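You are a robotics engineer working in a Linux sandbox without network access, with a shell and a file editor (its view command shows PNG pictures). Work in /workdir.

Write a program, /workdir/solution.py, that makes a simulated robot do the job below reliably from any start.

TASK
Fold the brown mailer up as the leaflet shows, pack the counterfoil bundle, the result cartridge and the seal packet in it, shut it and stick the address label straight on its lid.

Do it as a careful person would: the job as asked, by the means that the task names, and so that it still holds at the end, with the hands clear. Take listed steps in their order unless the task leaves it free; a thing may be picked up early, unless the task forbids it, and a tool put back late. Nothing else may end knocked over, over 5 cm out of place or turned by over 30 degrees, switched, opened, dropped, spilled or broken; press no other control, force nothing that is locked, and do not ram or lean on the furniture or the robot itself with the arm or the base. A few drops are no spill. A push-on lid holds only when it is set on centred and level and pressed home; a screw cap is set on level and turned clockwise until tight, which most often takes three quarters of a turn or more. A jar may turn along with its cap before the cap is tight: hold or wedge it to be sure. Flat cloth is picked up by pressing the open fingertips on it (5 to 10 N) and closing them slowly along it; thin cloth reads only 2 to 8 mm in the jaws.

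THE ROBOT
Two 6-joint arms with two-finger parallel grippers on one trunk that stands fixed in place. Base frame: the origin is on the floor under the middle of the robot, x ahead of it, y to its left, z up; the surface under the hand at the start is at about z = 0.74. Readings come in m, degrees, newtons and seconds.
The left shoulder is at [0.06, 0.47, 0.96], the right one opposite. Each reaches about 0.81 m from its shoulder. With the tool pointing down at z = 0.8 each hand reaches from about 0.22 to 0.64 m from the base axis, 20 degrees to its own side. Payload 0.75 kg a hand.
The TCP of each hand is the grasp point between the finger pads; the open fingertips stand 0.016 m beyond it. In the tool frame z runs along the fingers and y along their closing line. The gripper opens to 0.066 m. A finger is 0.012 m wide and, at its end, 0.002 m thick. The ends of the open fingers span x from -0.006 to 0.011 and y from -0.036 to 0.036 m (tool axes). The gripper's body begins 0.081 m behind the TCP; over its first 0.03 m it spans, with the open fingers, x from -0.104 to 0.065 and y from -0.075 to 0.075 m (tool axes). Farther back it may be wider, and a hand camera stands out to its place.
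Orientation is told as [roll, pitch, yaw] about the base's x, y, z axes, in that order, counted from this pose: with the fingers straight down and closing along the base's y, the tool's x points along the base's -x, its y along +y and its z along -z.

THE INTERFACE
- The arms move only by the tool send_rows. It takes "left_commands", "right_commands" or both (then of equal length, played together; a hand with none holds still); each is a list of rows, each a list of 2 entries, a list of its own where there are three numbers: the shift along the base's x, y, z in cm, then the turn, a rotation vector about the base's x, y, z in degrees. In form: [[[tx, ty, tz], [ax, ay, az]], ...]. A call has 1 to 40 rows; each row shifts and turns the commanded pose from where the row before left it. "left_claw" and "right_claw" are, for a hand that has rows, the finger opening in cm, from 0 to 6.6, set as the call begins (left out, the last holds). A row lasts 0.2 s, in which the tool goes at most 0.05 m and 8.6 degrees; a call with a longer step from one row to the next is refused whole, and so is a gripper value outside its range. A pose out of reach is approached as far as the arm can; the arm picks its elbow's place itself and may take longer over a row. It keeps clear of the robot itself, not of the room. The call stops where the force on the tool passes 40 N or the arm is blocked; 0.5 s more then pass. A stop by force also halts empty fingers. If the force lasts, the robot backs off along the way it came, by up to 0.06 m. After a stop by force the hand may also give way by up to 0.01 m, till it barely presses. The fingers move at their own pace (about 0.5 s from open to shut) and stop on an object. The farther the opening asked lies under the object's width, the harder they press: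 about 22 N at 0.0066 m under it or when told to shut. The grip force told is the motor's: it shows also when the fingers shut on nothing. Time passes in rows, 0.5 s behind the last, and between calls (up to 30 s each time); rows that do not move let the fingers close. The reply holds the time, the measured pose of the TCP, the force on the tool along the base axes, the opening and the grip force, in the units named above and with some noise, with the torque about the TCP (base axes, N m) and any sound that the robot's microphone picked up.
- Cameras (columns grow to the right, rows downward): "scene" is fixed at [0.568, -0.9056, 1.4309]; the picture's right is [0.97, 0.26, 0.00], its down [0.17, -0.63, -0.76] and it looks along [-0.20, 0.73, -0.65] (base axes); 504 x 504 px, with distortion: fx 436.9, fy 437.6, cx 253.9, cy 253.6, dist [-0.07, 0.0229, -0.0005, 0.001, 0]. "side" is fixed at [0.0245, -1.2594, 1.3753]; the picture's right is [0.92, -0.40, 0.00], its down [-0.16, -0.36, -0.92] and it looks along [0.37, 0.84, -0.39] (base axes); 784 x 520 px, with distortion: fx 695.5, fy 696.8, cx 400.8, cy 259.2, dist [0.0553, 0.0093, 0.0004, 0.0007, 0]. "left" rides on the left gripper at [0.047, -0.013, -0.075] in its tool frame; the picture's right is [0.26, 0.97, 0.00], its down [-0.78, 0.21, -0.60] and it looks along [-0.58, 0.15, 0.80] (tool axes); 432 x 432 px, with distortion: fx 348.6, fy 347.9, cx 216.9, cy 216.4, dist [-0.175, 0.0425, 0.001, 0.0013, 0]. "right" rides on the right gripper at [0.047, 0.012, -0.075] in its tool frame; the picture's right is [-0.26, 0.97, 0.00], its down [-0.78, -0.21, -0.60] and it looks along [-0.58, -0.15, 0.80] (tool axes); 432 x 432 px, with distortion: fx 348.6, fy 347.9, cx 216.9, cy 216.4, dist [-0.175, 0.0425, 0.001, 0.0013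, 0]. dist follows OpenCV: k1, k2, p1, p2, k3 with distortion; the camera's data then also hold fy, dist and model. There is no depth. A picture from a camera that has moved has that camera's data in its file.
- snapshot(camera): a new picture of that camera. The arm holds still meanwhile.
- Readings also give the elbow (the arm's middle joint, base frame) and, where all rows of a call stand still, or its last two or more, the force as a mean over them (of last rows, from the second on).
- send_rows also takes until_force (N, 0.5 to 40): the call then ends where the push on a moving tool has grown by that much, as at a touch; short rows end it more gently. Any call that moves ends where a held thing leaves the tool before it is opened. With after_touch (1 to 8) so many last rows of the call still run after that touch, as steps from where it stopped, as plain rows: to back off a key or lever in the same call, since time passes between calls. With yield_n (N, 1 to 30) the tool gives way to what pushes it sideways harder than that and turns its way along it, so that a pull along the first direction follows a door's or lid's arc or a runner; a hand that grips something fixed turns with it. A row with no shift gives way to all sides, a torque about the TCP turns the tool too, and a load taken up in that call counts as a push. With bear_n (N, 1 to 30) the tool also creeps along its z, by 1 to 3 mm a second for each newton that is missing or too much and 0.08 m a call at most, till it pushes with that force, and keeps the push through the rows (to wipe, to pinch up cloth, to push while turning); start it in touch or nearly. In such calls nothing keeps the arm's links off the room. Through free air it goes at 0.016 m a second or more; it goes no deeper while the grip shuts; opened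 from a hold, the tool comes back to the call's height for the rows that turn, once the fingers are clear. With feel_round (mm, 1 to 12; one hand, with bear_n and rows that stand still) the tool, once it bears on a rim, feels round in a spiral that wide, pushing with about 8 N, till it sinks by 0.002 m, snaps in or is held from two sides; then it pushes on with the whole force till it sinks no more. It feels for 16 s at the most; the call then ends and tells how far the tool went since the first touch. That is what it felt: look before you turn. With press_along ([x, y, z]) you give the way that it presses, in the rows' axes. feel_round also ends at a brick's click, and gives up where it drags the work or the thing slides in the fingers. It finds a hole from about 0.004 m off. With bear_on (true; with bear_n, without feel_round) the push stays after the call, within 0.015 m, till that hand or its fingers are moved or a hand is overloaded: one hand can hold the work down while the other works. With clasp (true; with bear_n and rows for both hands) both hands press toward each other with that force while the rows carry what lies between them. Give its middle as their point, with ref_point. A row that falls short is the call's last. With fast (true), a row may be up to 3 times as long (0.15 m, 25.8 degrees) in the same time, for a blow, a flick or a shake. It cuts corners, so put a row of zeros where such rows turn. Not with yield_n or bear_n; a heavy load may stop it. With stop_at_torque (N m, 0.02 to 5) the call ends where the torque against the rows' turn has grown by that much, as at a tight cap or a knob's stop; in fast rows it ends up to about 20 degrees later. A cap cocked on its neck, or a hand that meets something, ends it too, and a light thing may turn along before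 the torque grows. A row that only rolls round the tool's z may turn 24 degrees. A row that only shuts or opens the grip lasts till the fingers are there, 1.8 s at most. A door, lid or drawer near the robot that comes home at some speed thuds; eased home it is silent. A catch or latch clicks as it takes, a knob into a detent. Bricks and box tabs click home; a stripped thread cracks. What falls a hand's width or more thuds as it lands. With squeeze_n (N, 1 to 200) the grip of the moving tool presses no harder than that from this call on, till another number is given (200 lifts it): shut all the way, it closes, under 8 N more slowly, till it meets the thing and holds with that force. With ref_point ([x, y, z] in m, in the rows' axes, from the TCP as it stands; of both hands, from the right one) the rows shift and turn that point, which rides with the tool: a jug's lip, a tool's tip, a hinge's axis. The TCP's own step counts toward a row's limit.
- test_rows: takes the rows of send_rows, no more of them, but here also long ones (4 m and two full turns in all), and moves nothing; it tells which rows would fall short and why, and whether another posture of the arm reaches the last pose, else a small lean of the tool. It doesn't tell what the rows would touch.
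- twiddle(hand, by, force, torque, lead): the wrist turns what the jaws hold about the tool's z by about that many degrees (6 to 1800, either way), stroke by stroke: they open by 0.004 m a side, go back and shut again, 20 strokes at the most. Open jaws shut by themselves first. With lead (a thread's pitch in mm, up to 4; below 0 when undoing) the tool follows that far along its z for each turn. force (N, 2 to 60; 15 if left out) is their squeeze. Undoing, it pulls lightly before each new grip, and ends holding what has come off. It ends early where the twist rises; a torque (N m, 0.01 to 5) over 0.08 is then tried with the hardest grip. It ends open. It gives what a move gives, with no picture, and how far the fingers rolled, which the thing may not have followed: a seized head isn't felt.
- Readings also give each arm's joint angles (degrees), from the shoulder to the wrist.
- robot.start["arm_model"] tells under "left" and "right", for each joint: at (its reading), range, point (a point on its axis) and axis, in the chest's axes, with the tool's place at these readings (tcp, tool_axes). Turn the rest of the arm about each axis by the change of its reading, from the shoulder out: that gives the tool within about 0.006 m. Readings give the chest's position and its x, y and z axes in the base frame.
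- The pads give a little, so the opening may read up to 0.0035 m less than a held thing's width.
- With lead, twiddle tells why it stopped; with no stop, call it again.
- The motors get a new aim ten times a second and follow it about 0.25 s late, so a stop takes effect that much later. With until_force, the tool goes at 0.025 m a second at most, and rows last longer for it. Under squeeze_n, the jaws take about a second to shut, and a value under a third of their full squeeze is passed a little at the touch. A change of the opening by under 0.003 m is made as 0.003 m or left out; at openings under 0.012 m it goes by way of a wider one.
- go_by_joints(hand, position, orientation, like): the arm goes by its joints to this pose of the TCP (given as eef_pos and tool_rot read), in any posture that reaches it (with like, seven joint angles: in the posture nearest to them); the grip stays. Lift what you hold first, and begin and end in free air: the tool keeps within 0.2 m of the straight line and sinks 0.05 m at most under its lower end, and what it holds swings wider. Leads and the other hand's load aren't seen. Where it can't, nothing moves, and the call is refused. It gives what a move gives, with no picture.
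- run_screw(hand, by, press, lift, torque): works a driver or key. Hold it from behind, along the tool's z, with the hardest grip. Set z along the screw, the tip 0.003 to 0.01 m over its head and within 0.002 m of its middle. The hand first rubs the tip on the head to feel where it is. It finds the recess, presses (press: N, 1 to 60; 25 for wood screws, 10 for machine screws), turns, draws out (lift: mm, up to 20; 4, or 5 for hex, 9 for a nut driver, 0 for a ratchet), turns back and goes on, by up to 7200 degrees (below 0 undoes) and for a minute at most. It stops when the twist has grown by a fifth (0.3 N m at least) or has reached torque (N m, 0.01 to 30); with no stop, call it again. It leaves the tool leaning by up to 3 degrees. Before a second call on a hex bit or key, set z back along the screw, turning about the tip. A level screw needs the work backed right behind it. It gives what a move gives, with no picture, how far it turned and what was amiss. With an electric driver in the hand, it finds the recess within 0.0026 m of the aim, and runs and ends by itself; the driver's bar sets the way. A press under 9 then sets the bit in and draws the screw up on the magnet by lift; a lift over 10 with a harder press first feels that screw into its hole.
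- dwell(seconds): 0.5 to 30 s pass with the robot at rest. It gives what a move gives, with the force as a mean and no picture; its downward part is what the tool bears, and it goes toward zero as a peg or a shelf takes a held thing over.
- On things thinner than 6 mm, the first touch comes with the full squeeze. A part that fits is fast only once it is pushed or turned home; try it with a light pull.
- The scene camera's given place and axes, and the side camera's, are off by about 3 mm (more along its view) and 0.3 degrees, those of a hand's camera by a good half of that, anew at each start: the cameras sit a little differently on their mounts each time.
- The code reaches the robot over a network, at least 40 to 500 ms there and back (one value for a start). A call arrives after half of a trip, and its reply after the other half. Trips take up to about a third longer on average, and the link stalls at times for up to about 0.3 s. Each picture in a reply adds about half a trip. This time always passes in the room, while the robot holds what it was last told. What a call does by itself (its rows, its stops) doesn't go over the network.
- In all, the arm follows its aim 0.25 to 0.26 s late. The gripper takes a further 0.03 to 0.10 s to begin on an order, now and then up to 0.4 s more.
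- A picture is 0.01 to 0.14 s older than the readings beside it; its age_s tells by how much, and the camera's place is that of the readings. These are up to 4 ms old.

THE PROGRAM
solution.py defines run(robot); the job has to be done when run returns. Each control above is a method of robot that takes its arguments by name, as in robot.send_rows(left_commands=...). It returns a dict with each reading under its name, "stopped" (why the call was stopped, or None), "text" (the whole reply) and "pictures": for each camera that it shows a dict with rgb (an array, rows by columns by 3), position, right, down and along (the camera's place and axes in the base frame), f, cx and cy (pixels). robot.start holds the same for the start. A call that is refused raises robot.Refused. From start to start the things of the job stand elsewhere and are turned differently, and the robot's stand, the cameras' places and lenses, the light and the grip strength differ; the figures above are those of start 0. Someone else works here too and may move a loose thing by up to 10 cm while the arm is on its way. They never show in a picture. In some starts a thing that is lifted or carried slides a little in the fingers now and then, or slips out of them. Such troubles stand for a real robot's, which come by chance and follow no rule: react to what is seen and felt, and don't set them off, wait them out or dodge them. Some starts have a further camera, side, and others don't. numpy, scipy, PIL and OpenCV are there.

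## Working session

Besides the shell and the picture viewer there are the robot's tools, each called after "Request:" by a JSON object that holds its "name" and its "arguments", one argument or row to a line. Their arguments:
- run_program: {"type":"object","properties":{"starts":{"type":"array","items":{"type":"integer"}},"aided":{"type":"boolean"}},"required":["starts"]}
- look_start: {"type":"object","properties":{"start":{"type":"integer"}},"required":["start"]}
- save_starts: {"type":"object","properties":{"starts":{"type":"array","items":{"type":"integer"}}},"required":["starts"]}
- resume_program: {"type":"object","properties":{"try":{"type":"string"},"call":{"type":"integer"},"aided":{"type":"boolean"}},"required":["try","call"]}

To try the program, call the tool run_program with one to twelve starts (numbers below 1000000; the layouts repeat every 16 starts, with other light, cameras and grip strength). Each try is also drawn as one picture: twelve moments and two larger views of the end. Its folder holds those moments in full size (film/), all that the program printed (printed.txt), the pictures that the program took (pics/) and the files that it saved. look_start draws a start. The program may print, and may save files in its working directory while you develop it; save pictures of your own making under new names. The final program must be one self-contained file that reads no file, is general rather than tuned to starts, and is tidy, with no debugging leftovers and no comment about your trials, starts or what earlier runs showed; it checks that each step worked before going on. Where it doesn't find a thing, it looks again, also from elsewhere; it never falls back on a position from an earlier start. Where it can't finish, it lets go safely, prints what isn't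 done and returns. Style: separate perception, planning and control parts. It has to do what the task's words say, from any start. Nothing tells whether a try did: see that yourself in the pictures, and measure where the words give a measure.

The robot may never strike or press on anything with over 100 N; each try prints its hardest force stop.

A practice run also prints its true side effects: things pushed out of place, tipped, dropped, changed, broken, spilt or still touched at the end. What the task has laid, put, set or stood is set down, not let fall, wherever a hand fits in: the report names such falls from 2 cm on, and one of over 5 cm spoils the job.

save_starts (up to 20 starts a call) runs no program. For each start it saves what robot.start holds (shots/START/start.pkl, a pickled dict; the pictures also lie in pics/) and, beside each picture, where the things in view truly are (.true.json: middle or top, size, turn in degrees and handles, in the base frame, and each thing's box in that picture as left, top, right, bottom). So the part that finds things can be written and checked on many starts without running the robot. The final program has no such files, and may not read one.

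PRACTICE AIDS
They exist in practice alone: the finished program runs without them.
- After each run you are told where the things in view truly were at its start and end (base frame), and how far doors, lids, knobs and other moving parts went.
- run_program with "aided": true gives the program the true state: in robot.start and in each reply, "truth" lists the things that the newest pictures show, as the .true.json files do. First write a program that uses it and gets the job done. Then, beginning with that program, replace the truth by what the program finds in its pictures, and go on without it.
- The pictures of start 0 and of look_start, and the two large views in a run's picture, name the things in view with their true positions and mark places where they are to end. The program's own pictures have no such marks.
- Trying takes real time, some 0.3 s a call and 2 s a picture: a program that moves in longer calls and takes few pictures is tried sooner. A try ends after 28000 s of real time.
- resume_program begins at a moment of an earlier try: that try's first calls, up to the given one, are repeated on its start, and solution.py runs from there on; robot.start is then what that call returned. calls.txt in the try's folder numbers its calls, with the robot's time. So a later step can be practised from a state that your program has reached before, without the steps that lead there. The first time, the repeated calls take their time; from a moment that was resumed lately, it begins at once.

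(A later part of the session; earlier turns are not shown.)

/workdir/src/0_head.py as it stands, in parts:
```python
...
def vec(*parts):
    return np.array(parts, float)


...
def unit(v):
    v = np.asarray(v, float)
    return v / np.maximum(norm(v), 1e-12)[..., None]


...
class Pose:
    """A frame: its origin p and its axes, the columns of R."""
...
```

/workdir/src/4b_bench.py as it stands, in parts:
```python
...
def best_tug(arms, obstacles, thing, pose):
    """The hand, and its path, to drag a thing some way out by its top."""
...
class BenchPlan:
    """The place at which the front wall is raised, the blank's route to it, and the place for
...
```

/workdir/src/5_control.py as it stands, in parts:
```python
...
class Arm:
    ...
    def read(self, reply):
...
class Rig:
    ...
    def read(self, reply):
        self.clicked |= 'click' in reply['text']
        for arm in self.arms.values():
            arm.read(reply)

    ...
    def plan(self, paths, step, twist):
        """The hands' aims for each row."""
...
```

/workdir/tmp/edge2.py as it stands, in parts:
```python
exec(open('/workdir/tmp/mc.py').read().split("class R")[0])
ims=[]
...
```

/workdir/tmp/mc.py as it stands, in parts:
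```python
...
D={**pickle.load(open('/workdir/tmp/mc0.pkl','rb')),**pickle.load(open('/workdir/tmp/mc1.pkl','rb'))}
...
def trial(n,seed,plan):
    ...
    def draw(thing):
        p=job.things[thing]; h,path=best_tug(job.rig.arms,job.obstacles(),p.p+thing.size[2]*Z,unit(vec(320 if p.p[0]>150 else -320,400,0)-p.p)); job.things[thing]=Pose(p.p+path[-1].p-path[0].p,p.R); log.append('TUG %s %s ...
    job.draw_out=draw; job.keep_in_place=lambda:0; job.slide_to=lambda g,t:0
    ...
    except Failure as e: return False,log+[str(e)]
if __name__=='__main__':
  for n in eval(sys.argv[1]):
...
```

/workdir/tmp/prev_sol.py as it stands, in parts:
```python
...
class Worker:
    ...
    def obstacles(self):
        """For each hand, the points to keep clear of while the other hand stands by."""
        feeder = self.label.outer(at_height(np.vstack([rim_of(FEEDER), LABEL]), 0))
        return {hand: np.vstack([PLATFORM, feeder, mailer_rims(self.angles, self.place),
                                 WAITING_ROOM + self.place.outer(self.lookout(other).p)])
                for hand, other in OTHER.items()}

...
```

```bash
cd /workdir && python3 - <<'E'
s=open('tmp/mc.py').read()
s=s.replace("best_tug(job.rig.arms,job.obstacles(),p.p+thing.size[2]*Z,unit(vec(320 if p.p[0]>150 else -320,400,0)-p.p))","best_tug(job.rig.arms,job.obstacles(),thing,p)")
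open('tmp/mc.py','w').write(s)
E
nproc; cat src/7_pack.py src/9_run.py; ./build x4; (timeout 500 python3 tmp/mc.py "[6]" 8 690)
```

```text
2
class Packer(Worker):
    """Carries the three things out of the way, and into the box."""

    def reach_for(self, thing, carry):
        """Comes down on a thing and follows it by eye; False if it lies elsewhere."""
        hand, arm = carry.hand, self.rig.arms[carry.hand]
        self.stand_by(OTHER[hand])
        if norm(arm.aim.p - carry.over_start(75).p) > 130:
            way = [arm.lifted(aim, 95) for aim in (arm.aim, *carry.round_the_lid()[::-1])]
            self.travel(hand, [aim for aim in way if arm.posture(aim) is not None])
        for height in (75, 30):
            self.travel(hand, [carry.over_start(height)], FULL_OPENING)
            seen = self.things[thing] = find_thing(thing, [self.rig.view(hand)], carry.start.p)
            if seen and abs(wrapped(seen.yaw - carry.start.yaw)) > 90:
                seen *= HALF_TURN
            if not seen or norm(carry.start.change_to(seen)) > 20:
                return False
            carry.start = seen
        return True

    def take(self, thing, carry):
        self.rig.move({carry.hand: [carry.over_start(0).shifted(20 * Z), carry.over_start(0)]},
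                      min(FULL_OPENING, thing.size[0] + 22), step=8)
        self.rig.grip([carry.hand], 0, rest=3, squeeze_n=GENTLE_GRIP)
        return self.holds(carry.hand, thing)

    def put_down(self, thing, carry):
        hand = carry.hand
        self.rig.move({hand: carry.path()}, step=18, twist=6, rest=1)
        if carry.box:
            self.locate([OTHER[hand]])
        held = self.rig.arms[hand].tips * carry.grip.inverse()
        grip = carry.grip.shifted(-(slide_in_grip(thing, self.rig.view(hand), held) or 0) * Y)
        if carry.box:
            put = grip.within(SLOTS[thing])
            beside = Aim((135 * SIDE[hand], 0, OVER_WALL), put.R)
            over = put.shifted((OVER_WALL - put.p[2]) * Z)
            self.go(hand, [beside, over, over, put.shifted(22 * Z)], step=16)
            self.go(hand, put.shifted(-Z), step=5, rest=1)
        else:
            self.rig.move({hand: grip.shifted(-Z).within(carry.goal)}, step=5, rest=1)
            self.things[thing] = carry.goal

    def holds(self, hand, thing):
        return abs(self.rig.arms[hand].opening - thing.size[0]) < 7

    def lower(self, thing, hand):
        """Brings a thing that is still held straight down till it rests."""
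        if self.holds(hand, thing):
            aim = self.aim(hand)
            self.go(hand, aim.shifted((4 - aim.p[2]) * Z), step=5, until_force=12)

    def release(self, thing, hand):
        arm = self.rig.arms[hand]
        self.rig.grip([hand], min(FULL_OPENING, max(thing.size[0], arm.opening) + 7), squeeze_n=200)
        self.go(hand, [self.aim(hand).shifted(20 * Z), self.above(hand, 85)], step=12)

    def draw_out(self, thing):
        """Drags a thing that cannot be carried off toward where it is easy to grip."""
        hand, path = best_tug(self.rig.arms, self.obstacles(), thing, self.search(thing))
        self.stand_by(OTHER[hand])
        self.travel(hand, [self.above(hand).within(self.place), path[0]], 12)
        self.rig.move({hand: path[1:3]}, step=6)
        self.rig.move({hand: path[3]}, step=5)
        self.rig.move({hand: path[4:]}, step=15)
        self.things[thing] = None
        self.search(thing, self.look_at_bench(path[-1].p[:2]))

    def carry(self, thing, carry):
        """Moves a thing as planned; False if it was not found there or not caught."""
        try:
            if not self.reach_for(thing, carry):
                return False
            caught = self.take(thing, carry)
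        except Stopped:
            self.withdraw()
            self.draw_out(thing)
            return False
        if caught:
            self.things[thing] = None
            try:
                self.put_down(thing, carry)
            except Failure:
                self.lower(thing, carry.hand)
                raise
        self.release(thing, carry.hand)
        return caught

    def look_at_bench(self, spot):
        """A picture of a place on the bench, in a list; an empty one if no hand gets there."""
        for hand, spin in product(sorted(SIDE, key=lambda hand: -SIDE[hand] * spot[0]),
                                  (60, 20, 100)):
            look = looking_at(hand, at_height(spot, 0), hand_axes(hand, 0, 0, spin), 330)
            if self.rig.arms[hand].trouble([look], self.obstacles()[hand]) < 2:
                self.stand_by(OTHER[hand])
                self.travel(hand, [self.above(hand, 170).within(self.place), look], FULL_OPENING)
                return [self.rig.view(hand)]
        return []

    def search(self, thing, views=()):
        """Where a thing was last seen or, if it is lost, where it shows now."""
        views, visited = list(views), []
        self.things[thing] = self.things[thing] or find_thing(thing, views[-1:])
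        while not self.things[thing]:
            spots = [spot for spot in (views and glimpses(thing, views)) + list(SEARCH_SPOTS)
                     if all(norm(spot - other) > 40 for other in visited)]
            if not spots:
                break
            visited.append(spots[0])
            views += self.look_at_bench(spots[0])
            self.things[thing] = find_thing(thing, views[-1:])
        self.things[thing] = self.things[thing] or find_thing(thing, [self.rig.view('scene')])
        if not self.things[thing]:
            raise Failure(f'the {thing.name} is not to be found')
        return self.things[thing]

    def park(self, thing):
        """Sets a thing down beside the work, where it can be taken for packing."""
        pose, box, arms = self.search(thing), self.plan.work_place, self.rig.arms
        lying = {other: pose for other, pose in self.things.items() if pose}
        now, later = self.obstacles(), dict.fromkeys(SIDE, mailer_rims({'back wall': 90}, box))
        if Carry.easiest(arms, now, pose, Pose(pose.p + 50 * way_out(pose), pose.R)):
            for spot in self.plan.parking_spots(thing, lying):
                if (norm(pose.change_to(spot)) > 20
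                        and Carry.easiest(arms, later, spot, box * SLOTS[thing], box)
                        and (carry := Carry.easiest(arms, now, pose, spot))):
                    return self.carry(thing, carry)
        self.draw_out(thing)
        return False

    def lies_in_box(self, thing):
        self.go('right', [self.aside('right'),
                          looking_at('right', vec(5, 5, 20), hand_axes('right', 0, -30, 180), 205)],
                FULL_OPENING, rest=1)
        view = self.rig.view('right')
        self.go('right', self.aside('right'))
        inside = self.place.outer(at_height(grid_about((0, 0), 78, 1)[30:-30], 25))
        return view.from_above(colour_mask(thing, view), inside).sum() > 300

    def pack(self, thing):
        """Whether a thing is seen in the box; if not, it is taken there or to a better spot."""
        self.keep_in_place()
        if not self.things[thing] and self.lies_in_box(thing):
            return True
        pose = self.search(thing)
        x, y, _ = self.place.inner(pose.p)
        if abs(x) < 160 and abs(y) < 90:
            self.slide_to(self.place * Pose((x - 200 * np.sign(x)) * X), 20)
            self.insist(self.park, thing)
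        elif carry := Carry.easiest(self.rig.arms, self.obstacles(), pose,
                                    self.place * SLOTS[thing], self.place):
            self.carry(thing, carry)
        else:
            self.park(thing)
        return False


class Job(Folder, Packer, Labeller):
    """The steps in their order, each tried again till it is seen to have worked."""

    def survey(self):
        """Calibrates the arms on the flat blank, finds everything and plans the bench."""
        self.place = WORK_PLACE
        views = self.look_round(SURVEY_LOOKS + CALIBRATION_LOOKS) + [self.rig.view('scene')]
        blank = self.rig.calibration.see_blank(views)
        if not blank:
            return False
        self.place = blank
        self.things = {thing: find_thing(thing, views) for thing in THINGS}
        self.both(self.lookout)
        self.label = self.search_label(views[1:4:2] + views[-1:])
        covered = cells_within(blank.outer(at_height(BLANK, 0)),
                               *(self.search(thing, views).outer(footprint(thing, 12))
                                 for thing in THINGS))
        self.plan = BenchPlan(bare_bench(views, covered), self.label, blank)
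        return True

    def recalibrate(self):
        self.rig.calibration.see_blank(self.look_round(CALIBRATION_LOOKS))

    def make_room(self):
        for hand in SIDE:
            self.rig.anchor(hand)
        self.insist(self.survey)
        for thing in sorted(THINGS, key=lambda thing: -abs(self.things[thing].p[0])):
            if self.plan.in_the_way(thing, self.things[thing]):
                self.insist(self.park, thing, tries=6)

    def follow_route(self):
        """Slides the blank on from where it lies; False if it gets stuck."""
        return all(any(self.slide_mailer(Pose.flat(*stop), 15) for _ in range(4))
                   for stop in self.plan.best_way(self.place)[1:])

    def set_out(self):
        self.insist(self.follow_route)
        self.slide_to(self.plan.front_place)
        self.recalibrate()

    def fold_front(self):
        self.insist(self.raise_front)
        self.slide_to(self.plan.work_place)

    def fold_ears(self):
        for hand in SIDE:
            self.insist(self.fold_back_ear, hand)
        for hand in reversed(SIDE):
            self.insist(self.fold_front_ear, hand)
            self.insist(self.loosen_side, hand)

    def fold_back(self):
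        self.insist(self.raise_back)

    def fold_right(self):
        self.fold_side('right')

    def fold_left(self):
        self.insist(self.hold_wall, 'right')
        self.let_go('left')
        self.locate(['left'])
        self.fold_side('left')
        self.let_go('right')

    def pack_things(self):
        for thing in THINGS:
            self.insist(self.pack, thing, tries=8)

    def flaps(self):
        self.insist(self.fold_lid_flaps, self.nearer_hand)

    def shut(self):
        self.insist(self.tuck_in, self.nearer_hand)
        self.insist(self.press_lid, self.nearer_hand)

    def address(self):
        self.insist(self.stick_label, tries=4)
        self.insist(self.smooth_label, tries=2)

    def steps(self):
        return [(self.make_room, 'making room on the bench'),
                (self.set_out, 'laying out the blank'),
                (self.fold_front, 'raising the front wall'),
                (self.fold_ears, 'turning the ears in'),
                (self.fold_back, 'raising the back wall'),
                (self.fold_right, 'rolling the right side in'),
                (self.fold_left, 'rolling the left side in'),
                (self.pack_things, 'packing the three things'),
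                (self.flaps, 'folding the flaps of the lid'),
                (self.shut, 'shutting the lid'),
                (self.address, 'sticking on the address label')]


def run(robot):
    job = Job(robot)
    steps = job.steps()
    try:
        while steps:
            steps[0][0]()
            steps.pop(0)
        print('The mailer is folded, packed, shut and labelled.')
    except (Failure, ValueError, robot.Refused) as trouble:
        print(f'Gave up because {trouble}. Not done:', ', '.join(name for _, name in steps))
    finally:
        with suppress(robot.Refused):
            job.withdraw()
6 6 False res l [-190.  560.]; cou l [-230.  280.]; sea moved [ 17. 539.]; TUG l [-33. 518.]; TUG l [-83. 497.]; TUG l [-133.  477.]; TUG l [-183.  456.]; TUG l [-233.  436.]; "park" did not work in 6 tries; 232s
layout 6 bad 1 450 s
```

```bash
cd /workdir && cat > tmp/mc2.py <<'E'
import sys
sys.argv=['x','[6]','1','690']
exec(open('/workdir/tmp/mc.py').read().replace("if __name__=='__main__':","if 0:"))
d=D[6]; plan=BenchPlan(d['bare'],Pose(*d['label']),Pose(*d['blank']))
print('label',d['label'][0],'blank',d['blank'][0],{k:v[0].round() for k,v in d['things'].items()},plan.work_place.p,plan.front_place.p)
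t=time.time(); print(trial(6,0,plan),time.time()-t)
E
timeout 550 python3 tmp/mc2.py
```

```text
label [461. 385.  75.] blank [208.33 319.62   0.  ] {'result cartridge': array([-160.,  459.,    0.]), 'seal packet': array([ 56., 497.,   0.]), 'counterfoil bundle': array([-127.,  331.,    0.])} [  0. 372.   0.] [  0. 402.   0.]
(True, ['res l [-190.  560.]', 'cou l [-230.  280.]', 'sea r [250. 670.]', 'res l box', 'sea r box', 'cou l box']) 31.090919256210327
```

```bash
cd /workdir && python3 dev/wrap.py; ./build x4; ./mockall; ./build; wc -l solution.py; python3 -m pyflakes solution.py 2>&1 | head; awk 'length>100' solution.py | head; cp solution.py tmp/final_v2.py; grep -n "open(\|pickle\|truth" solution.py
```

```text
2442 solution.py
python3.13: No module named pyflakes
```

Request:
{"name": "run_program", "arguments": {
  "starts": [150,152,154,156,157,158,159,160,161,162]
}}

```text
start 150: the program ran to its end; ended at 1143 s after 557 calls; force stops 0; side effects: none; picture: runs/102_start150/film.png
truly, at the start (base frame, m): brown mailer middle [0.324, -0.209, 0.741], turned -112.0 degrees; counterfoil bundle middle [0.336, 0.127, 0.748], turned 67.0 degrees; brown mailer inside top [0.328, -0.21, 0.743], turned -112.0 degrees; result cartridge middle [0.465, 0.159, 0.748], turned -58.0 degrees; seal packet middle [0.5, -0.058, 0.748], turned 157.0 degrees; address label middle [0.385, -0.461, 0.815], turned -103.0 degrees; brown mailer right back ear middle [0.362, -0.339, 0.741], turned to 0.0 degrees (shut 90.0, open 0.0); brown mailer right outer wall middle [0.28, -0.321, 0.741], turned to -0.0 degrees (shut 90.0, open 0.0); brown mailer right wall top middle [0.267, -0.354, 0.741], turned to -0.0 degrees (shut 90.0, open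 0.0); label feeder middle [0.429, -0.471, 0.777], turned -103.0 degrees; brown mailer right lid wing middle [0.442, -0.363, 0.741], turned to 0.0 degrees (shut 90.0, open 0.0); brown mailer right inner wall middle [0.254, -0.387, 0.741], turned to -0.0 degrees (shut 90.0, open 0.0); brown mailer back wall middle [0.403, -0.24, 0.741], turned to -0.0 degrees (shut 90.0, open 0.0); brown mailer lid middle [0.479, -0.27, 0.741], turned to -0.0 degrees (shut 90.0, open 0.0); brown mailer right front ear middle [0.208, -0.278, 0.741], turned to -0.0 degrees (shut 90.0, open 0.0); brown mailer left inner wall middle [0.395, -0.03, 0.741], turned to -0.0 degrees (shut 90.0, open 0.0)
truly, at the end (base frame, m): brown mailer middle [0.389, -0.003, 0.741], turned -72.0 degrees; counterfoil bundle middle [0.392, 0.001, 0.768], turned 19.0 degrees; brown mailer inside top [0.393, -0.002, 0.743], turned -72.0 degrees; result cartridge middle [0.388, 0.021, 0.751], turned 18.0 degrees; seal packet middle [0.401, -0.03, 0.751], turned -163.0 degrees; address label middle [0.4, -0.025, 0.806], turned -70.0 degrees; brown mailer left wall top middle [0.363, 0.078, 0.806], turned to 92.8 degrees (shut 90.0, open 0.0); brown mailer left outer wall middle [0.362, 0.081, 0.774], turned to 89.6 degrees (shut 90.0, open 0.0); brown mailer right wall top middle [0.415, -0.084, 0.806], turned to 93.5 degrees (shut 90.0, open 0.0); brown mailer left front ear middle [0.335, 0.069, 0.773], turned to 89.4 degrees (shut 90.0, open 0.0); brown mailer left inner wall middle [0.364, 0.074, 0.775], turned to 86.6 degrees (shut 90.0, open 0.0); brown mailer left back ear middle [0.39, 0.087, 0.772], turned to 89.5 degrees (shut 90.0, open 0.0); brown mailer left lid wing middle [0.368, 0.067, 0.781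], turned to 100.1 degrees (shut 90.0, open 0.0); brown mailer right outer wall middle [0.417, -0.087, 0.774], turned to 89.6 degrees (shut 90.0, open 0.0); brown mailer right front ear middle [0.388, -0.093, 0.773], turned to 89.4 degrees (shut 90.0, open 0.0); brown mailer right inner wall middle [0.414, -0.08, 0.774], turned to 85.9 degrees (shut 90.0, open 0.0)
truly, parts that move: brown mailer right back ear turns from 90 (shut) to 0 (open) degrees: 0 at the start, 0 to 172 on the way, 89.5 at the end; brown mailer right outer wall turns from 90 (shut) to 0 (open) degrees: -0 at the start, -0 to 90.4 on the way, 89.6 at the end; brown mailer right wall top turns from 90 (shut) to 0 (open) degrees: -0 at the start, -0.2 to 99.3 on the way, 93.5 at the end; brown mailer right lid wing turns from 90 (shut) to 0 (open) degrees: 0 at the start, 0 to 172 on the way, 103.2 at the end; brown mailer right inner wall turns from 90 (shut) to 0 (open) degrees: -0 at the start, -0 to 111.4 on the way, 85.9 at the end; brown mailer back wall turns from 90 (shut) to 0 (open) degrees: -0 at the start, -0 to 91.2 on the way, 91.2 at the end; brown mailer lid turns from 90 (shut) to 0 (open) degrees: -0 at the start, -1.1 to 91.5 on the way, 91.5 at the end; brown mailer right front ear turns from 90 (shut) to 0 (open) degrees: -0 at the start, -26.1 to 172 on the way, 89.4 at the end
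The mailer is folded, packed, shut and labelled.

start 152: the program ran to its end; ended at 1304 s after 620 calls; force stops 0; side effects: none; picture: runs/102_start152/film.png
truly, at the start (base frame, m): brown mailer middle [0.336, -0.104, 0.741], turned -92.0 degrees; counterfoil bundle middle [0.583, 0.135, 0.748], turned 47.0 degrees; brown mailer inside top [0.34, -0.104, 0.743], turned -92.0 degrees; result cartridge middle [0.342, 0.187, 0.748], turned -136.0 degrees; seal packet middle [0.476, 0.134, 0.748], turned 42.0 degrees; address label middle [0.341, -0.48, 0.815], turned -67.0 degrees; brown mailer left wall top middle [0.343, 0.053, 0.741], turned to -0.0 degrees (shut 90.0, open 0.0); brown mailer left inner wall middle [0.344, 0.088, 0.741], turned to -0.0 degrees (shut 90.0, open 0.0); brown mailer left outer wall middle [0.341, 0.017, 0.741], turned to -0.0 degrees (shut 90.0, open 0.0); brown mailer left back ear middle [0.423, 0.0, 0.741], turned to 0.0 degrees (shut 90.0, open 0.0); brown mailer left front ear middle [0.258, 0.007, 0.741], turned to -0.0 degrees (shut 90.0, open 0.0); brown mailer left lid wing middle [0.506, -0.01, 0.741], turned to 0.0 degrees (shut 90.0, open 0.0); brown mailer right back ear middle [0.414, -0.215, 0.741], turned to 0.0 degrees (shut 90.0, open 0.0); brown mailer right inner wall middle [0.328, -0.296, 0.741], turned to -0.0 degrees (shut 90.0, open 0.0); brown mailer back wall middle [0.42, -0.107, 0.741], turned to -0.0 degrees (shut 90.0, open 0.0); brown mailer right wall top middle [0.329, -0.261, 0.741], turned to -0.0 degrees (shut 90.0, open 0.0)
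truly, at the end (base frame, m): brown mailer middle [0.405, -0.002, 0.741], turned -72.0 degrees; counterfoil bundle middle [0.409, -0.002, 0.768], turned 18.0 degrees; brown mailer inside top [0.409, -0.001, 0.743], turned -72.0 degrees; result cartridge middle [0.398, 0.023, 0.751], turned 16.0 degrees; seal packet middle [0.417, -0.027, 0.751], turned 19.0 degrees; address label middle [0.414, -0.021, 0.806], turned -72.0 degrees; brown mailer left wall top middle [0.379, 0.079, 0.806], turned to 93.9 degrees (shut 90.0, open 0.0); brown mailer left outer wall middle [0.378, 0.082, 0.774], turned to 89.6 degrees (shut 90.0, open 0.0); brown mailer right wall top middle [0.432, -0.083, 0.806], turned to 92.9 degrees (shut 90.0, open 0.0); brown mailer left front ear middle [0.351, 0.07, 0.773], turned to 89.4 degrees (shut 90.0, open 0.0); brown mailer left inner wall middle [0.38, 0.075, 0.774], turned to 85.4 degrees (shut 90.0, open 0.0); brown mailer left back ear middle [0.405, 0.088, 0.772], turned to 89.5 degrees (shut 90.0, open 0.0); brown mailer left lid wing middle [0.384, 0.068, 0.781], turned to 100.2 degrees (shut 90.0, open 0.0); brown mailer right outer wall middle [0.433, -0.086, 0.774], turned to 89.6 degrees (shut 90.0, open 0.0); brown mailer right front ear middle [0.404, -0.092, 0.773], turned to 89.4 degrees (shut 90.0, open 0.0); brown mailer right inner wall middle [0.431, -0.079, 0.775], turned to 86.5 degrees (shut 90.0, open 0.0)
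truly, parts that move: brown mailer left wall top turns from 90 (shut) to 0 (open) degrees: -0 at the start, -0.2 to 99.6 on the way, 93.9 at the end; brown mailer left inner wall turns from 90 (shut) to 0 (open) degrees: -0 at the start, -0 to 111.3 on the way, 85.4 at the end; brown mailer left outer wall turns from 90 (shut) to 0 (open) degrees: -0 at the start, -0 to 90.4 on the way, 89.6 at the end; brown mailer left back ear turns from 90 (shut) to 0 (open) degrees: 0 at the start, 0 to 172 on the way, 89.5 at the end; brown mailer left front ear turns from 90 (shut) to 0 (open) degrees: -0 at the start, -41.7 to 172 on the way, 89.4 at the end; brown mailer left lid wing turns from 90 (shut) to 0 (open) degrees: 0 at the start, 0 to 172 on the way, 100.2 at the end; brown mailer right back ear turns from 90 (shut) to 0 (open) degrees: 0 at the start, 0 to 172 on the way, 89.5 at the end; brown mailer right inner wall turns from 90 (shut) to 0 (open) degrees: -0 at the start, -0 to 110.9 on the way, 86.5 at the end
The mailer is folded, packed, shut and labelled.

start 154: the program ran to its end; ended at 1081 s after 529 calls; force stops 0; side effects: none; picture: runs/102_start154/film.png
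truly, at the start (base frame, m): brown mailer middle [0.316, -0.02, 0.741], turned -115.0 degrees; counterfoil bundle middle [0.254, 0.283, 0.748], turned 102.0 degrees; brown mailer inside top [0.32, -0.022, 0.743], turned -115.0 degrees; result cartridge middle [0.361, 0.35, 0.748], turned 107.0 degrees; seal packet middle [0.476, 0.249, 0.748], turned 10.0 degrees; address label middle [0.409, -0.392, 0.815], turned -93.0 degrees; brown mailer right outer wall middle [0.265, -0.13, 0.741], turned to -0.0 degrees (shut 90.0, open 0.0); brown mailer right front ear middle [0.196, -0.083, 0.741], turned to -0.0 degrees (shut 90.0, open 0.0); brown mailer front wall middle [0.24, 0.015, 0.741], turned to 0.0 degrees (shut 90.0, open 0.0); brown mailer right wall top middle [0.25, -0.163, 0.741], turned to -0.0 degrees (shut 90.0, open 0.0); brown mailer right back ear middle [0.346, -0.153, 0.741], turned to 0.0 degrees (shut 90.0, open 0.0); brown mailer back wall middle [0.393, -0.056, 0.741], turned to -0.0 degrees (shut 90.0, open 0.0); brown mailer left front ear middle [0.286, 0.112, 0.741], turned to -0.0 degrees (shut 90.0, open 0.0); brown mailer right inner wall middle [0.235, -0.194, 0.741], turned to -0.0 degrees (shut 90.0, open 0.0); brown mailer left wall top middle [0.382, 0.122, 0.741], turned to -0.0 degrees (shut 90.0, open 0.0); brown mailer left inner wall middle [0.397, 0.154, 0.741], turned to -0.0 degrees (shut 90.0, open 0.0)
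truly, at the end (base frame, m): brown mailer middle [0.387, 0.006, 0.741], turned -91.0 degrees; counterfoil bundle middle [0.389, 0.006, 0.768], turned -1.0 degrees; brown mailer inside top [0.391, 0.006, 0.743], turned -91.0 degrees; result cartridge middle [0.389, 0.034, 0.751], turned -2.0 degrees; seal packet middle [0.389, -0.019, 0.751], turned -1.0 degrees; address label middle [0.393, -0.017, 0.806], turned -92.0 degrees; brown mailer left wall top middle [0.388, 0.091, 0.806], turned to 94.0 degrees (shut 90.0, open 0.0); label feeder middle [0.454, -0.394, 0.777], turned -93.0 degrees; brown mailer right wall top middle [0.385, -0.08, 0.806], turned to 92.5 degrees (shut 90.0, open 0.0); brown mailer left outer wall middle [0.388, 0.094, 0.774], turned to 89.6 degrees (shut 90.0, open 0.0); brown mailer left front ear middle [0.359, 0.091, 0.773], turned to 89.4 degrees (shut 90.0, open 0.0); brown mailer left inner wall middle [0.388, 0.087, 0.774], turned to 85.3 degrees (shut 90.0, open 0.0); brown mailer left back ear middle [0.416, 0.09, 0.772], turned to 89.5 degrees (shut 90.0, open 0.0); brown mailer left lid wing middle [0.389, 0.078, 0.781], turned to 100.1 degrees (shut 90.0, open 0.0); brown mailer right outer wall middle [0.385, -0.083, 0.774], turned to 89.6 degrees (shut 90.0, open 0.0); brown mailer right front ear middle [0.356, -0.079, 0.773], turned to 89.4 degrees (shut 90.0, open 0.0)
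truly, parts that move: brown mailer right outer wall turns from 90 (shut) to 0 (open) degrees: -0 at the start, -0 to 90.4 on the way, 89.6 at the end; brown mailer right front ear turns from 90 (shut) to 0 (open) degrees: -0 at the start, -44.7 to 172 on the way, 89.4 at the end; brown mailer front wall turns from 90 (shut) to 0 (open) degrees: 0 at the start, 0 to 151 on the way, 89.2 at the end; brown mailer right wall top turns from 90 (shut) to 0 (open) degrees: -0 at the start, -0.2 to 98.8 on the way, 92.5 at the end; brown mailer right back ear turns from 90 (shut) to 0 (open) degrees: 0 at the start, 0 to 172 on the way, 89.5 at the end; brown mailer back wall turns from 90 (shut) to 0 (open) degrees: -0 at the start, -0 to 91.2 on the way, 91.2 at the end; brown mailer left front ear turns from 90 (shut) to 0 (open) degrees: -0 at the start, -44.7 to 172 on the way, 89.4 at the end; brown mailer right inner wall turns from 90 (shut) to 0 (open) degrees: -0 at the start, -0 to 110.9 on the way, 86.9 at the end
The mailer is folded, packed, shut and labelled.

start 156: the program ran to its end; ended at 982 s after 505 calls; force stops 0; side effects: none; picture: runs/102_start156/film.png
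truly, at the start (base frame, m): brown mailer middle [0.345, -0.046, 0.741], turned -53.0 degrees; counterfoil bundle middle [0.44, 0.389, 0.748], turned -6.0 degrees; brown mailer inside top [0.349, -0.043, 0.743], turned -53.0 degrees; result cartridge middle [0.27, 0.313, 0.748], turned 54.0 degrees; seal packet middle [0.56, 0.235, 0.748], turned 133.0 degrees; address label middle [0.505, -0.373, 0.815], turned -70.0 degrees; brown mailer front wall middle [0.279, -0.096, 0.741], turned to 0.0 degrees (shut 90.0, open 0.0); brown mailer left front ear middle [0.215, -0.009, 0.741], turned to -0.0 degrees (shut 90.0, open 0.0); brown mailer right front ear middle [0.344, -0.181, 0.741], turned to -0.0 degrees (shut 90.0, open 0.0); brown mailer left outer wall middle [0.272, 0.051, 0.741], turned to -0.0 degrees (shut 90.0, open 0.0); brown mailer left lid wing middle [0.417, 0.135, 0.741], turned to 0.0 degrees (shut 90.0, open 0.0); brown mailer left back ear middle [0.346, 0.09, 0.741], turned to 0.0 degrees (shut 90.0, open 0.0); brown mailer right outer wall middle [0.418, -0.142, 0.741], turned to -0.0 degrees (shut 90.0, open 0.0); brown mailer left wall top middle [0.251, 0.08, 0.741], turned to -0.0 degrees (shut 90.0, open 0.0); brown mailer back wall middle [0.413, 0.005, 0.741], turned to -0.0 degrees (shut 90.0, open 0.0); brown mailer left inner wall middle [0.23, 0.108, 0.741], turned to -0.0 degrees (shut 90.0, open 0.0)
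truly, at the end (base frame, m): brown mailer middle [0.385, 0.002, 0.741], turned -89.0 degrees; counterfoil bundle middle [0.39, 0.001, 0.768], turned -178.0 degrees; brown mailer inside top [0.389, 0.002, 0.743], turned -89.0 degrees; result cartridge middle [0.39, 0.031, 0.751], turned 178.0 degrees; seal packet middle [0.388, -0.024, 0.751], turned -179.0 degrees; address label middle [0.39, -0.016, 0.806], turned -89.0 degrees; brown mailer left wall top middle [0.384, 0.087, 0.806], turned to 91.4 degrees (shut 90.0, open 0.0); brown mailer left outer wall middle [0.384, 0.091, 0.774], turned to 89.6 degrees (shut 90.0, open 0.0); brown mailer left front ear middle [0.355, 0.087, 0.773], turned to 89.4 degrees (shut 90.0, open 0.0); brown mailer right wall top middle [0.387, -0.083, 0.806], turned to 93.1 degrees (shut 90.0, open 0.0); brown mailer left inner wall middle [0.384, 0.083, 0.775], turned to 88.0 degrees (shut 90.0, open 0.0); brown mailer left back ear middle [0.412, 0.088, 0.772], turned to 89.5 degrees (shut 90.0, open 0.0); brown mailer left lid wing middle [0.386, 0.075, 0.781], turned to 99.2 degrees (shut 90.0, open 0.0); brown mailer right outer wall middle [0.387, -0.086, 0.774], turned to 89.6 degrees (shut 90.0, open 0.0); brown mailer right front ear middle [0.358, -0.084, 0.773], turned to 89.4 degrees (shut 90.0, open 0.0); brown mailer right inner wall middle [0.387, -0.079, 0.774], turned to 86.3 degrees (shut 90.0, open 0.0)
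truly, parts that move: brown mailer front wall turns from 90 (shut) to 0 (open) degrees: 0 at the start, 0 to 147 on the way, 89.2 at the end; brown mailer left front ear turns from 90 (shut) to 0 (open) degrees: -0 at the start, -27.9 to 172 on the way, 89.4 at the end; brown mailer right front ear turns from 90 (shut) to 0 (open) degrees: -0 at the start, -27.9 to 172 on the way, 89.4 at the end; brown mailer left outer wall turns from 90 (shut) to 0 (open) degrees: -0 at the start, -0 to 90.4 on the way, 89.6 at the end; brown mailer left lid wing turns from 90 (shut) to 0 (open) degrees: 0 at the start, 0 to 172 on the way, 99.2 at the end; brown mailer left back ear turns from 90 (shut) to 0 (open) degrees: 0 at the start, 0 to 172 on the way, 89.5 at the end; brown mailer right outer wall turns from 90 (shut) to 0 (open) degrees: -0 at the start, -0 to 90.4 on the way, 89.6 at the end; brown mailer left wall top turns from 90 (shut) to 0 (open) degrees: -0 at the start, -0.2 to 99.3 on the way, 91.4 at the end
The mailer is folded, packed, shut and labelled.

start 157: the program ran to its end; ended at 1215 s after 568 calls; force stops 0; side effects: none; picture: runs/102_start157/film.png
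truly, at the start (base frame, m): brown mailer middle [0.42, -0.024, 0.741], turned 43.0 degrees; counterfoil bundle middle [0.442, 0.365, 0.748], turned -74.0 degrees; brown mailer inside top [0.418, -0.021, 0.743], turned 43.0 degrees; result cartridge middle [0.28, 0.377, 0.748], turned 41.0 degrees; seal packet middle [0.563, 0.278, 0.748], turned -127.0 degrees; address label middle [0.52, -0.289, 0.815], turned -53.0 degrees; brown mailer left outer wall middle [0.332, -0.106, 0.741], turned to -0.0 degrees (shut 90.0, open 0.0); brown mailer left wall top middle [0.305, -0.13, 0.741], turned to -0.0 degrees (shut 90.0, open 0.0); brown mailer left front ear middle [0.397, -0.158, 0.741], turned to -0.0 degrees (shut 90.0, open 0.0); brown mailer left inner wall middle [0.28, -0.154, 0.741], turned to -0.0 degrees (shut 90.0, open 0.0); brown mailer left back ear middle [0.285, -0.036, 0.741], turned to 0.0 degrees (shut 90.0, open 0.0); brown mailer front wall middle [0.477, -0.085, 0.741], turned to 0.0 degrees (shut 90.0, open 0.0); brown mailer back wall middle [0.363, 0.038, 0.741], turned to -0.0 degrees (shut 90.0, open 0.0); brown mailer left lid wing middle [0.234, 0.03, 0.741], turned to 0.0 degrees (shut 90.0, open 0.0); brown mailer right lid wing middle [0.382, 0.167, 0.741], turned to 0.0 degrees (shut 90.0, open 0.0); brown mailer lid middle [0.307, 0.098, 0.741], turned to -0.0 degrees (shut 90.0, open 0.0)
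truly, at the end (base frame, m): brown mailer middle [0.398, 0.008, 0.741], turned -89.0 degrees; counterfoil bundle middle [0.402, 0.008, 0.768], turned -178.0 degrees; brown mailer inside top [0.402, 0.008, 0.743], turned -89.0 degrees; result cartridge middle [0.398, 0.034, 0.751], turned -180.0 degrees; seal packet middle [0.4, -0.02, 0.751], turned -179.0 degrees; address label middle [0.402, -0.015, 0.806], turned -88.0 degrees; brown mailer left wall top middle [0.395, 0.093, 0.806], turned to 93.9 degrees (shut 90.0, open 0.0); brown mailer left outer wall middle [0.395, 0.096, 0.774], turned to 89.6 degrees (shut 90.0, open 0.0); brown mailer left front ear middle [0.366, 0.092, 0.773], turned to 89.5 degrees (shut 90.0, open 0.0); brown mailer right wall top middle [0.4, -0.077, 0.806], turned to 90.7 degrees (shut 90.0, open 0.0); label feeder middle [0.556, -0.261, 0.777], turned -53.0 degrees; brown mailer left inner wall middle [0.396, 0.089, 0.774], turned to 85.4 degrees (shut 90.0, open 0.0); brown mailer left back ear middle [0.424, 0.094, 0.772], turned to 89.5 degrees (shut 90.0, open 0.0); brown mailer left lid wing middle [0.397, 0.081, 0.781], turned to 100.2 degrees (shut 90.0, open 0.0); brown mailer right outer wall middle [0.4, -0.081, 0.774], turned to 89.6 degrees (shut 90.0, open 0.0); brown mailer right front ear middle [0.37, -0.078, 0.773], turned to 89.4 degrees (shut 90.0, open 0.0)
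truly, parts that move: brown mailer left outer wall turns from 90 (shut) to 0 (open) degrees: -0 at the start, -0 to 90.4 on the way, 89.6 at the end; brown mailer left wall top turns from 90 (shut) to 0 (open) degrees: -0 at the start, -0.2 to 99.6 on the way, 93.9 at the end; brown mailer left front ear turns from 90 (shut) to 0 (open) degrees: -0 at the start, -27.9 to 172 on the way, 89.5 at the end; brown mailer left inner wall turns from 90 (shut) to 0 (open) degrees: -0 at the start, -0 to 110.6 on the way, 85.4 at the end; brown mailer left back ear turns from 90 (shut) to 0 (open) degrees: 0 at the start, 0 to 172 on the way, 89.5 at the end; brown mailer front wall turns from 90 (shut) to 0 (open) degrees: 0 at the start, 0 to 147 on the way, 89.2 at the end; brown mailer back wall turns from 90 (shut) to 0 (open) degrees: -0 at the start, -0 to 91.2 on the way, 91.2 at the end; brown mailer left lid wing turns from 90 (shut) to 0 (open) degrees: 0 at the start, 0 to 172 on the way, 100.2 at the end
The mailer is folded, packed, shut and labelled.

start 158: the program ran to its end; ended at 1025 s after 535 calls; force stops 0; side effects: none; picture: runs/102_start158/film.png
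truly, at the start (base frame, m): brown mailer middle [0.337, 0.061, 0.741], turned -39.0 degrees; counterfoil bundle middle [0.278, 0.395, 0.748], turned -95.0 degrees; brown mailer inside top [0.34, 0.064, 0.743], turned -39.0 degrees; result cartridge middle [0.574, 0.463, 0.748], turned -122.0 degrees; seal packet middle [0.475, 0.476, 0.748], turned -88.0 degrees; address label middle [0.422, -0.224, 0.815], turned -111.0 degrees; brown mailer front wall middle [0.284, -0.003, 0.741], turned to 0.0 degrees (shut 90.0, open 0.0); brown mailer left front ear middle [0.202, 0.066, 0.741], turned to -0.0 degrees (shut 90.0, open 0.0); brown mailer right front ear middle [0.368, -0.071, 0.741], turned to -0.0 degrees (shut 90.0, open 0.0); brown mailer left outer wall middle [0.244, 0.138, 0.741], turned to -0.0 degrees (shut 90.0, open 0.0); brown mailer right outer wall middle [0.43, -0.016, 0.741], turned to -0.0 degrees (shut 90.0, open 0.0); brown mailer back wall middle [0.391, 0.126, 0.741], turned to -0.0 degrees (shut 90.0, open 0.0); brown mailer left wall top middle [0.216, 0.161, 0.741], turned to -0.0 degrees (shut 90.0, open 0.0); brown mailer right wall top middle [0.458, -0.039, 0.741], turned to -0.0 degrees (shut 90.0, open 0.0); brown mailer left back ear middle [0.307, 0.193, 0.741], turned to 0.0 degrees (shut 90.0, open 0.0); brown mailer right back ear middle [0.473, 0.056, 0.741], turned to 0.0 degrees (shut 90.0, open 0.0)
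truly, at the end (base frame, m): brown mailer middle [0.405, -0.033, 0.741], turned -109.0 degrees; counterfoil bundle middle [0.409, -0.033, 0.768], turned 160.0 degrees; brown mailer inside top [0.409, -0.034, 0.743], turned -109.0 degrees; result cartridge middle [0.418, -0.007, 0.751], turned 157.0 degrees; seal packet middle [0.399, -0.057, 0.751], turned 160.0 degrees; address label middle [0.401, -0.053, 0.806], turned -110.0 degrees; brown mailer left wall top middle [0.433, 0.048, 0.806], turned to 94.3 degrees (shut 90.0, open 0.0); label feeder middle [0.465, -0.241, 0.777], turned -111.0 degrees; brown mailer left front ear middle [0.405, 0.057, 0.773], turned to 89.5 degrees (shut 90.0, open 0.0); brown mailer right wall top middle [0.376, -0.113, 0.806], turned to 92.8 degrees (shut 90.0, open 0.0); brown mailer left outer wall middle [0.434, 0.051, 0.774], turned to 89.6 degrees (shut 90.0, open 0.0); brown mailer left inner wall middle [0.432, 0.044, 0.774], turned to 85.1 degrees (shut 90.0, open 0.0); brown mailer left lid wing middle [0.43, 0.034, 0.781], turned to 103.1 degrees (shut 90.0, open 0.0); brown mailer left back ear middle [0.46, 0.038, 0.772], turned to 89.5 degrees (shut 90.0, open 0.0); brown mailer right outer wall middle [0.375, -0.116, 0.774], turned to 89.6 degrees (shut 90.0, open 0.0); corner post middle [0.433, -0.465, 0.805], turned -77.0 degrees
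truly, parts that move: brown mailer front wall turns from 90 (shut) to 0 (open) degrees: 0 at the start, 0 to 151.1 on the way, 89.2 at the end; brown mailer left front ear turns from 90 (shut) to 0 (open) degrees: -0 at the start, -45 to 172 on the way, 89.5 at the end; brown mailer right front ear turns from 90 (shut) to 0 (open) degrees: -0 at the start, -45 to 172 on the way, 89.4 at the end; brown mailer left outer wall turns from 90 (shut) to 0 (open) degrees: -0 at the start, -0 to 90.4 on the way, 89.6 at the end; brown mailer right outer wall turns from 90 (shut) to 0 (open) degrees: -0 at the start, -0 to 90.4 on the way, 89.6 at the end; brown mailer back wall turns from 90 (shut) to 0 (open) degrees: -0 at the start, -0 to 91.2 on the way, 91.2 at the end; brown mailer left wall top turns from 90 (shut) to 0 (open) degrees: -0 at the start, -0.2 to 99.7 on the way, 94.3 at the end; brown mailer right wall top turns from 90 (shut) to 0 (open) degrees: -0 at the start, -0.6 to 99.2 on the way, 92.8 at the end
The mailer is folded, packed, shut and labelled.

start 159: the program ran to its end; ended at 916 s after 508 calls; force stops 0; side effects: none; picture: runs/102_start159/film.png
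truly, at the start (base frame, m): brown mailer middle [0.332, 0.036, 0.741], turned -87.0 degrees; counterfoil bundle middle [0.602, 0.215, 0.748], turned 37.0 degrees; brown mailer inside top [0.336, 0.036, 0.743], turned -87.0 degrees; result cartridge middle [0.462, 0.295, 0.748], turned 29.0 degrees; seal packet middle [0.322, 0.326, 0.748], turned -110.0 degrees; address label middle [0.487, -0.379, 0.815], turned -92.0 degrees; brown mailer right outer wall middle [0.339, -0.085, 0.741], turned to -0.0 degrees (shut 90.0, open 0.0); brown mailer right back ear middle [0.42, -0.067, 0.741], turned to 0.0 degrees (shut 90.0, open 0.0); brown mailer right wall top middle [0.341, -0.121, 0.741], turned to -0.0 degrees (shut 90.0, open 0.0); brown mailer right front ear middle [0.256, -0.076, 0.741], turned to -0.0 degrees (shut 90.0, open 0.0); brown mailer back wall middle [0.416, 0.041, 0.741], turned to -0.0 degrees (shut 90.0, open 0.0); brown mailer right inner wall middle [0.343, -0.155, 0.741], turned to -0.0 degrees (shut 90.0, open 0.0); brown mailer front wall middle [0.248, 0.031, 0.741], turned to 0.0 degrees (shut 90.0, open 0.0); brown mailer right lid wing middle [0.503, -0.055, 0.741], turned to 0.0 degrees (shut 90.0, open 0.0); brown mailer lid middle [0.498, 0.046, 0.741], turned to -0.0 degrees (shut 90.0, open 0.0); brown mailer left back ear middle [0.408, 0.148, 0.741], turned to 0.0 degrees (shut 90.0, open 0.0)
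truly, at the end (base frame, m): brown mailer middle [0.381, -0.002, 0.741], turned -88.0 degrees; counterfoil bundle middle [0.383, -0.001, 0.768], turned 2.0 degrees; brown mailer inside top [0.385, -0.001, 0.743], turned -88.0 degrees; result cartridge middle [0.38, 0.027, 0.751], turned 1.0 degrees; seal packet middle [0.383, -0.03, 0.751], turned -178.0 degrees; address label middle [0.385, -0.024, 0.806], turned -88.0 degrees; brown mailer left wall top middle [0.378, 0.084, 0.806], turned to 94.7 degrees (shut 90.0, open 0.0); brown mailer right wall top middle [0.383, -0.087, 0.806], turned to 91.5 degrees (shut 90.0, open 0.0); brown mailer left outer wall middle [0.378, 0.087, 0.774], turned to 89.6 degrees (shut 90.0, open 0.0); brown mailer left front ear middle [0.349, 0.083, 0.773], turned to 89.5 degrees (shut 90.0, open 0.0); brown mailer left inner wall middle [0.378, 0.08, 0.774], turned to 84.6 degrees (shut 90.0, open 0.0); brown mailer left back ear middle [0.406, 0.084, 0.772], turned to 89.5 degrees (shut 90.0, open 0.0); brown mailer left lid wing middle [0.38, 0.072, 0.781], turned to 99.3 degrees (shut 90.0, open 0.0); brown mailer right outer wall middle [0.384, -0.09, 0.774], turned to 89.6 degrees (shut 90.0, open 0.0); brown mailer right front ear middle [0.354, -0.088, 0.773], turned to 89.4 degrees (shut 90.0, open 0.0); brown mailer right inner wall middle [0.383, -0.083, 0.775], turned to 87.9 degrees (shut 90.0, open 0.0)
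truly, parts that move: brown mailer right outer wall turns from 90 (shut) to 0 (open) degrees: -0 at the start, -0 to 90.4 on the way, 89.6 at the end; brown mailer right back ear turns from 90 (shut) to 0 (open) degrees: 0 at the start, 0 to 172 on the way, 89.5 at the end; brown mailer right wall top turns from 90 (shut) to 0 (open) degrees: -0 at the start, -0.5 to 99.6 on the way, 91.5 at the end; brown mailer right front ear turns from 90 (shut) to 0 (open) degrees: -0 at the start, -29.4 to 172 on the way, 89.4 at the end; brown mailer back wall turns from 90 (shut) to 0 (open) degrees: -0 at the start, -0 to 91.2 on the way, 91.2 at the end; brown mailer right inner wall turns from 90 (shut) to 0 (open) degrees: -0 at the start, -0 to 110.7 on the way, 87.9 at the end; brown mailer front wall turns from 90 (shut) to 0 (open) degrees: 0 at the start, 0 to 147.4 on the way, 89.2 at the end; brown mailer right lid wing turns from 90 (shut) to 0 (open) degrees: 0 at the start, -1.5 to 172 on the way, 103.2 at the end
The mailer is folded, packed, shut and labelled.

start 160: the program ran to its end; ended at 1127 s after 578 calls; force stops 0; side effects: none; picture: runs/102_start160/film.png
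truly, at the start (base frame, m): brown mailer middle [0.419, -0.15, 0.741], turned -115.0 degrees; counterfoil bundle middle [0.543, 0.123, 0.748], turned 85.0 degrees; brown mailer inside top [0.422, -0.152, 0.743], turned -115.0 degrees; result cartridge middle [0.469, 0.241, 0.748], turned 87.0 degrees; seal packet middle [0.573, 0.299, 0.748], turned -179.0 degrees; address label middle [0.398, -0.409, 0.815], turned -85.0 degrees; brown mailer left front ear middle [0.39, -0.017, 0.741], turned to -0.0 degrees (shut 90.0, open 0.0); brown mailer left inner wall middle [0.501, 0.024, 0.741], turned to -0.0 degrees (shut 90.0, open 0.0); brown mailer left wall top middle [0.486, -0.008, 0.741], turned to -0.0 degrees (shut 90.0, open 0.0); brown mailer left outer wall middle [0.47, -0.04, 0.741], turned to -0.0 degrees (shut 90.0, open 0.0); brown mailer front wall middle [0.343, -0.114, 0.741], turned to 0.0 degrees (shut 90.0, open 0.0); brown mailer right front ear middle [0.298, -0.212, 0.741], turned to -0.0 degrees (shut 90.0, open 0.0); brown mailer right outer wall middle [0.367, -0.259, 0.741], turned to -0.0 degrees (shut 90.0, open 0.0); brown mailer right wall top middle [0.352, -0.292, 0.741], turned to -0.0 degrees (shut 90.0, open 0.0); brown mailer back wall middle [0.495, -0.186, 0.741], turned to -0.0 degrees (shut 90.0, open 0.0); brown mailer right inner wall middle [0.337, -0.323, 0.741], turned to -0.0 degrees (shut 90.0, open 0.0)
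truly, at the end (base frame, m): brown mailer middle [0.398, -0.001, 0.741], turned -73.0 degrees; counterfoil bundle middle [0.4, 0.004, 0.768], turned -160.0 degrees; brown mailer inside top [0.402, 0.0, 0.743], turned -73.0 degrees; result cartridge middle [0.389, 0.03, 0.751], turned 13.0 degrees; seal packet middle [0.407, -0.026, 0.751], turned -163.0 degrees; address label middle [0.405, -0.021, 0.806], turned -74.0 degrees; label feeder middle [0.443, -0.405, 0.777], turned -85.0 degrees; brown mailer left wall top middle [0.374, 0.081, 0.806], turned to 93.7 degrees (shut 90.0, open 0.0); brown mailer left outer wall middle [0.373, 0.084, 0.774], turned to 89.6 degrees (shut 90.0, open 0.0); brown mailer right wall top middle [0.422, -0.083, 0.806], turned to 93.2 degrees (shut 90.0, open 0.0); brown mailer left front ear middle [0.346, 0.072, 0.773], turned to 89.4 degrees (shut 90.0, open 0.0); brown mailer left inner wall middle [0.375, 0.077, 0.774], turned to 85.6 degrees (shut 90.0, open 0.0); brown mailer left back ear middle [0.401, 0.089, 0.772], turned to 89.5 degrees (shut 90.0, open 0.0); brown mailer left lid wing middle [0.379, 0.07, 0.781], turned to 98.9 degrees (shut 90.0, open 0.0); brown mailer right outer wall middle [0.423, -0.086, 0.774], turned to 89.6 degrees (shut 90.0, open 0.0); brown mailer right front ear middle [0.394, -0.091, 0.773], turned to 89.4 degrees (shut 90.0, open 0.0)
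truly, parts that move: brown mailer left front ear turns from 90 (shut) to 0 (open) degrees: -0 at the start, -53.2 to 172 on the way, 89.4 at the end; brown mailer left inner wall turns from 90 (shut) to 0 (open) degrees: -0 at the start, -0 to 110.9 on the way, 85.6 at the end; brown mailer left wall top turns from 90 (shut) to 0 (open) degrees: -0 at the start, -0.1 to 99.5 on the way, 93.7 at the end; brown mailer left outer wall turns from 90 (shut) to 0 (open) degrees: -0 at the start, -0 to 90.4 on the way, 89.6 at the end; brown mailer front wall turns from 90 (shut) to 0 (open) degrees: 0 at the start, 0 to 153.4 on the way, 89.2 at the end; brown mailer right front ear turns from 90 (shut) to 0 (open) degrees: -0 at the start, -53.2 to 172 on the way, 89.4 at the end; brown mailer right outer wall turns from 90 (shut) to 0 (open) degrees: -0 at the start, -0 to 90.4 on the way, 89.6 at the end; brown mailer right wall top turns from 90 (shut) to 0 (open) degrees: -0 at the start, -0.2 to 99.3 on the way, 93.2 at the end
The mailer is folded, packed, shut and labelled.

start 161: the program ran to its end; ended at 1257 s after 545 calls; force stops 0; side effects: none; picture: runs/102_start161/film.png
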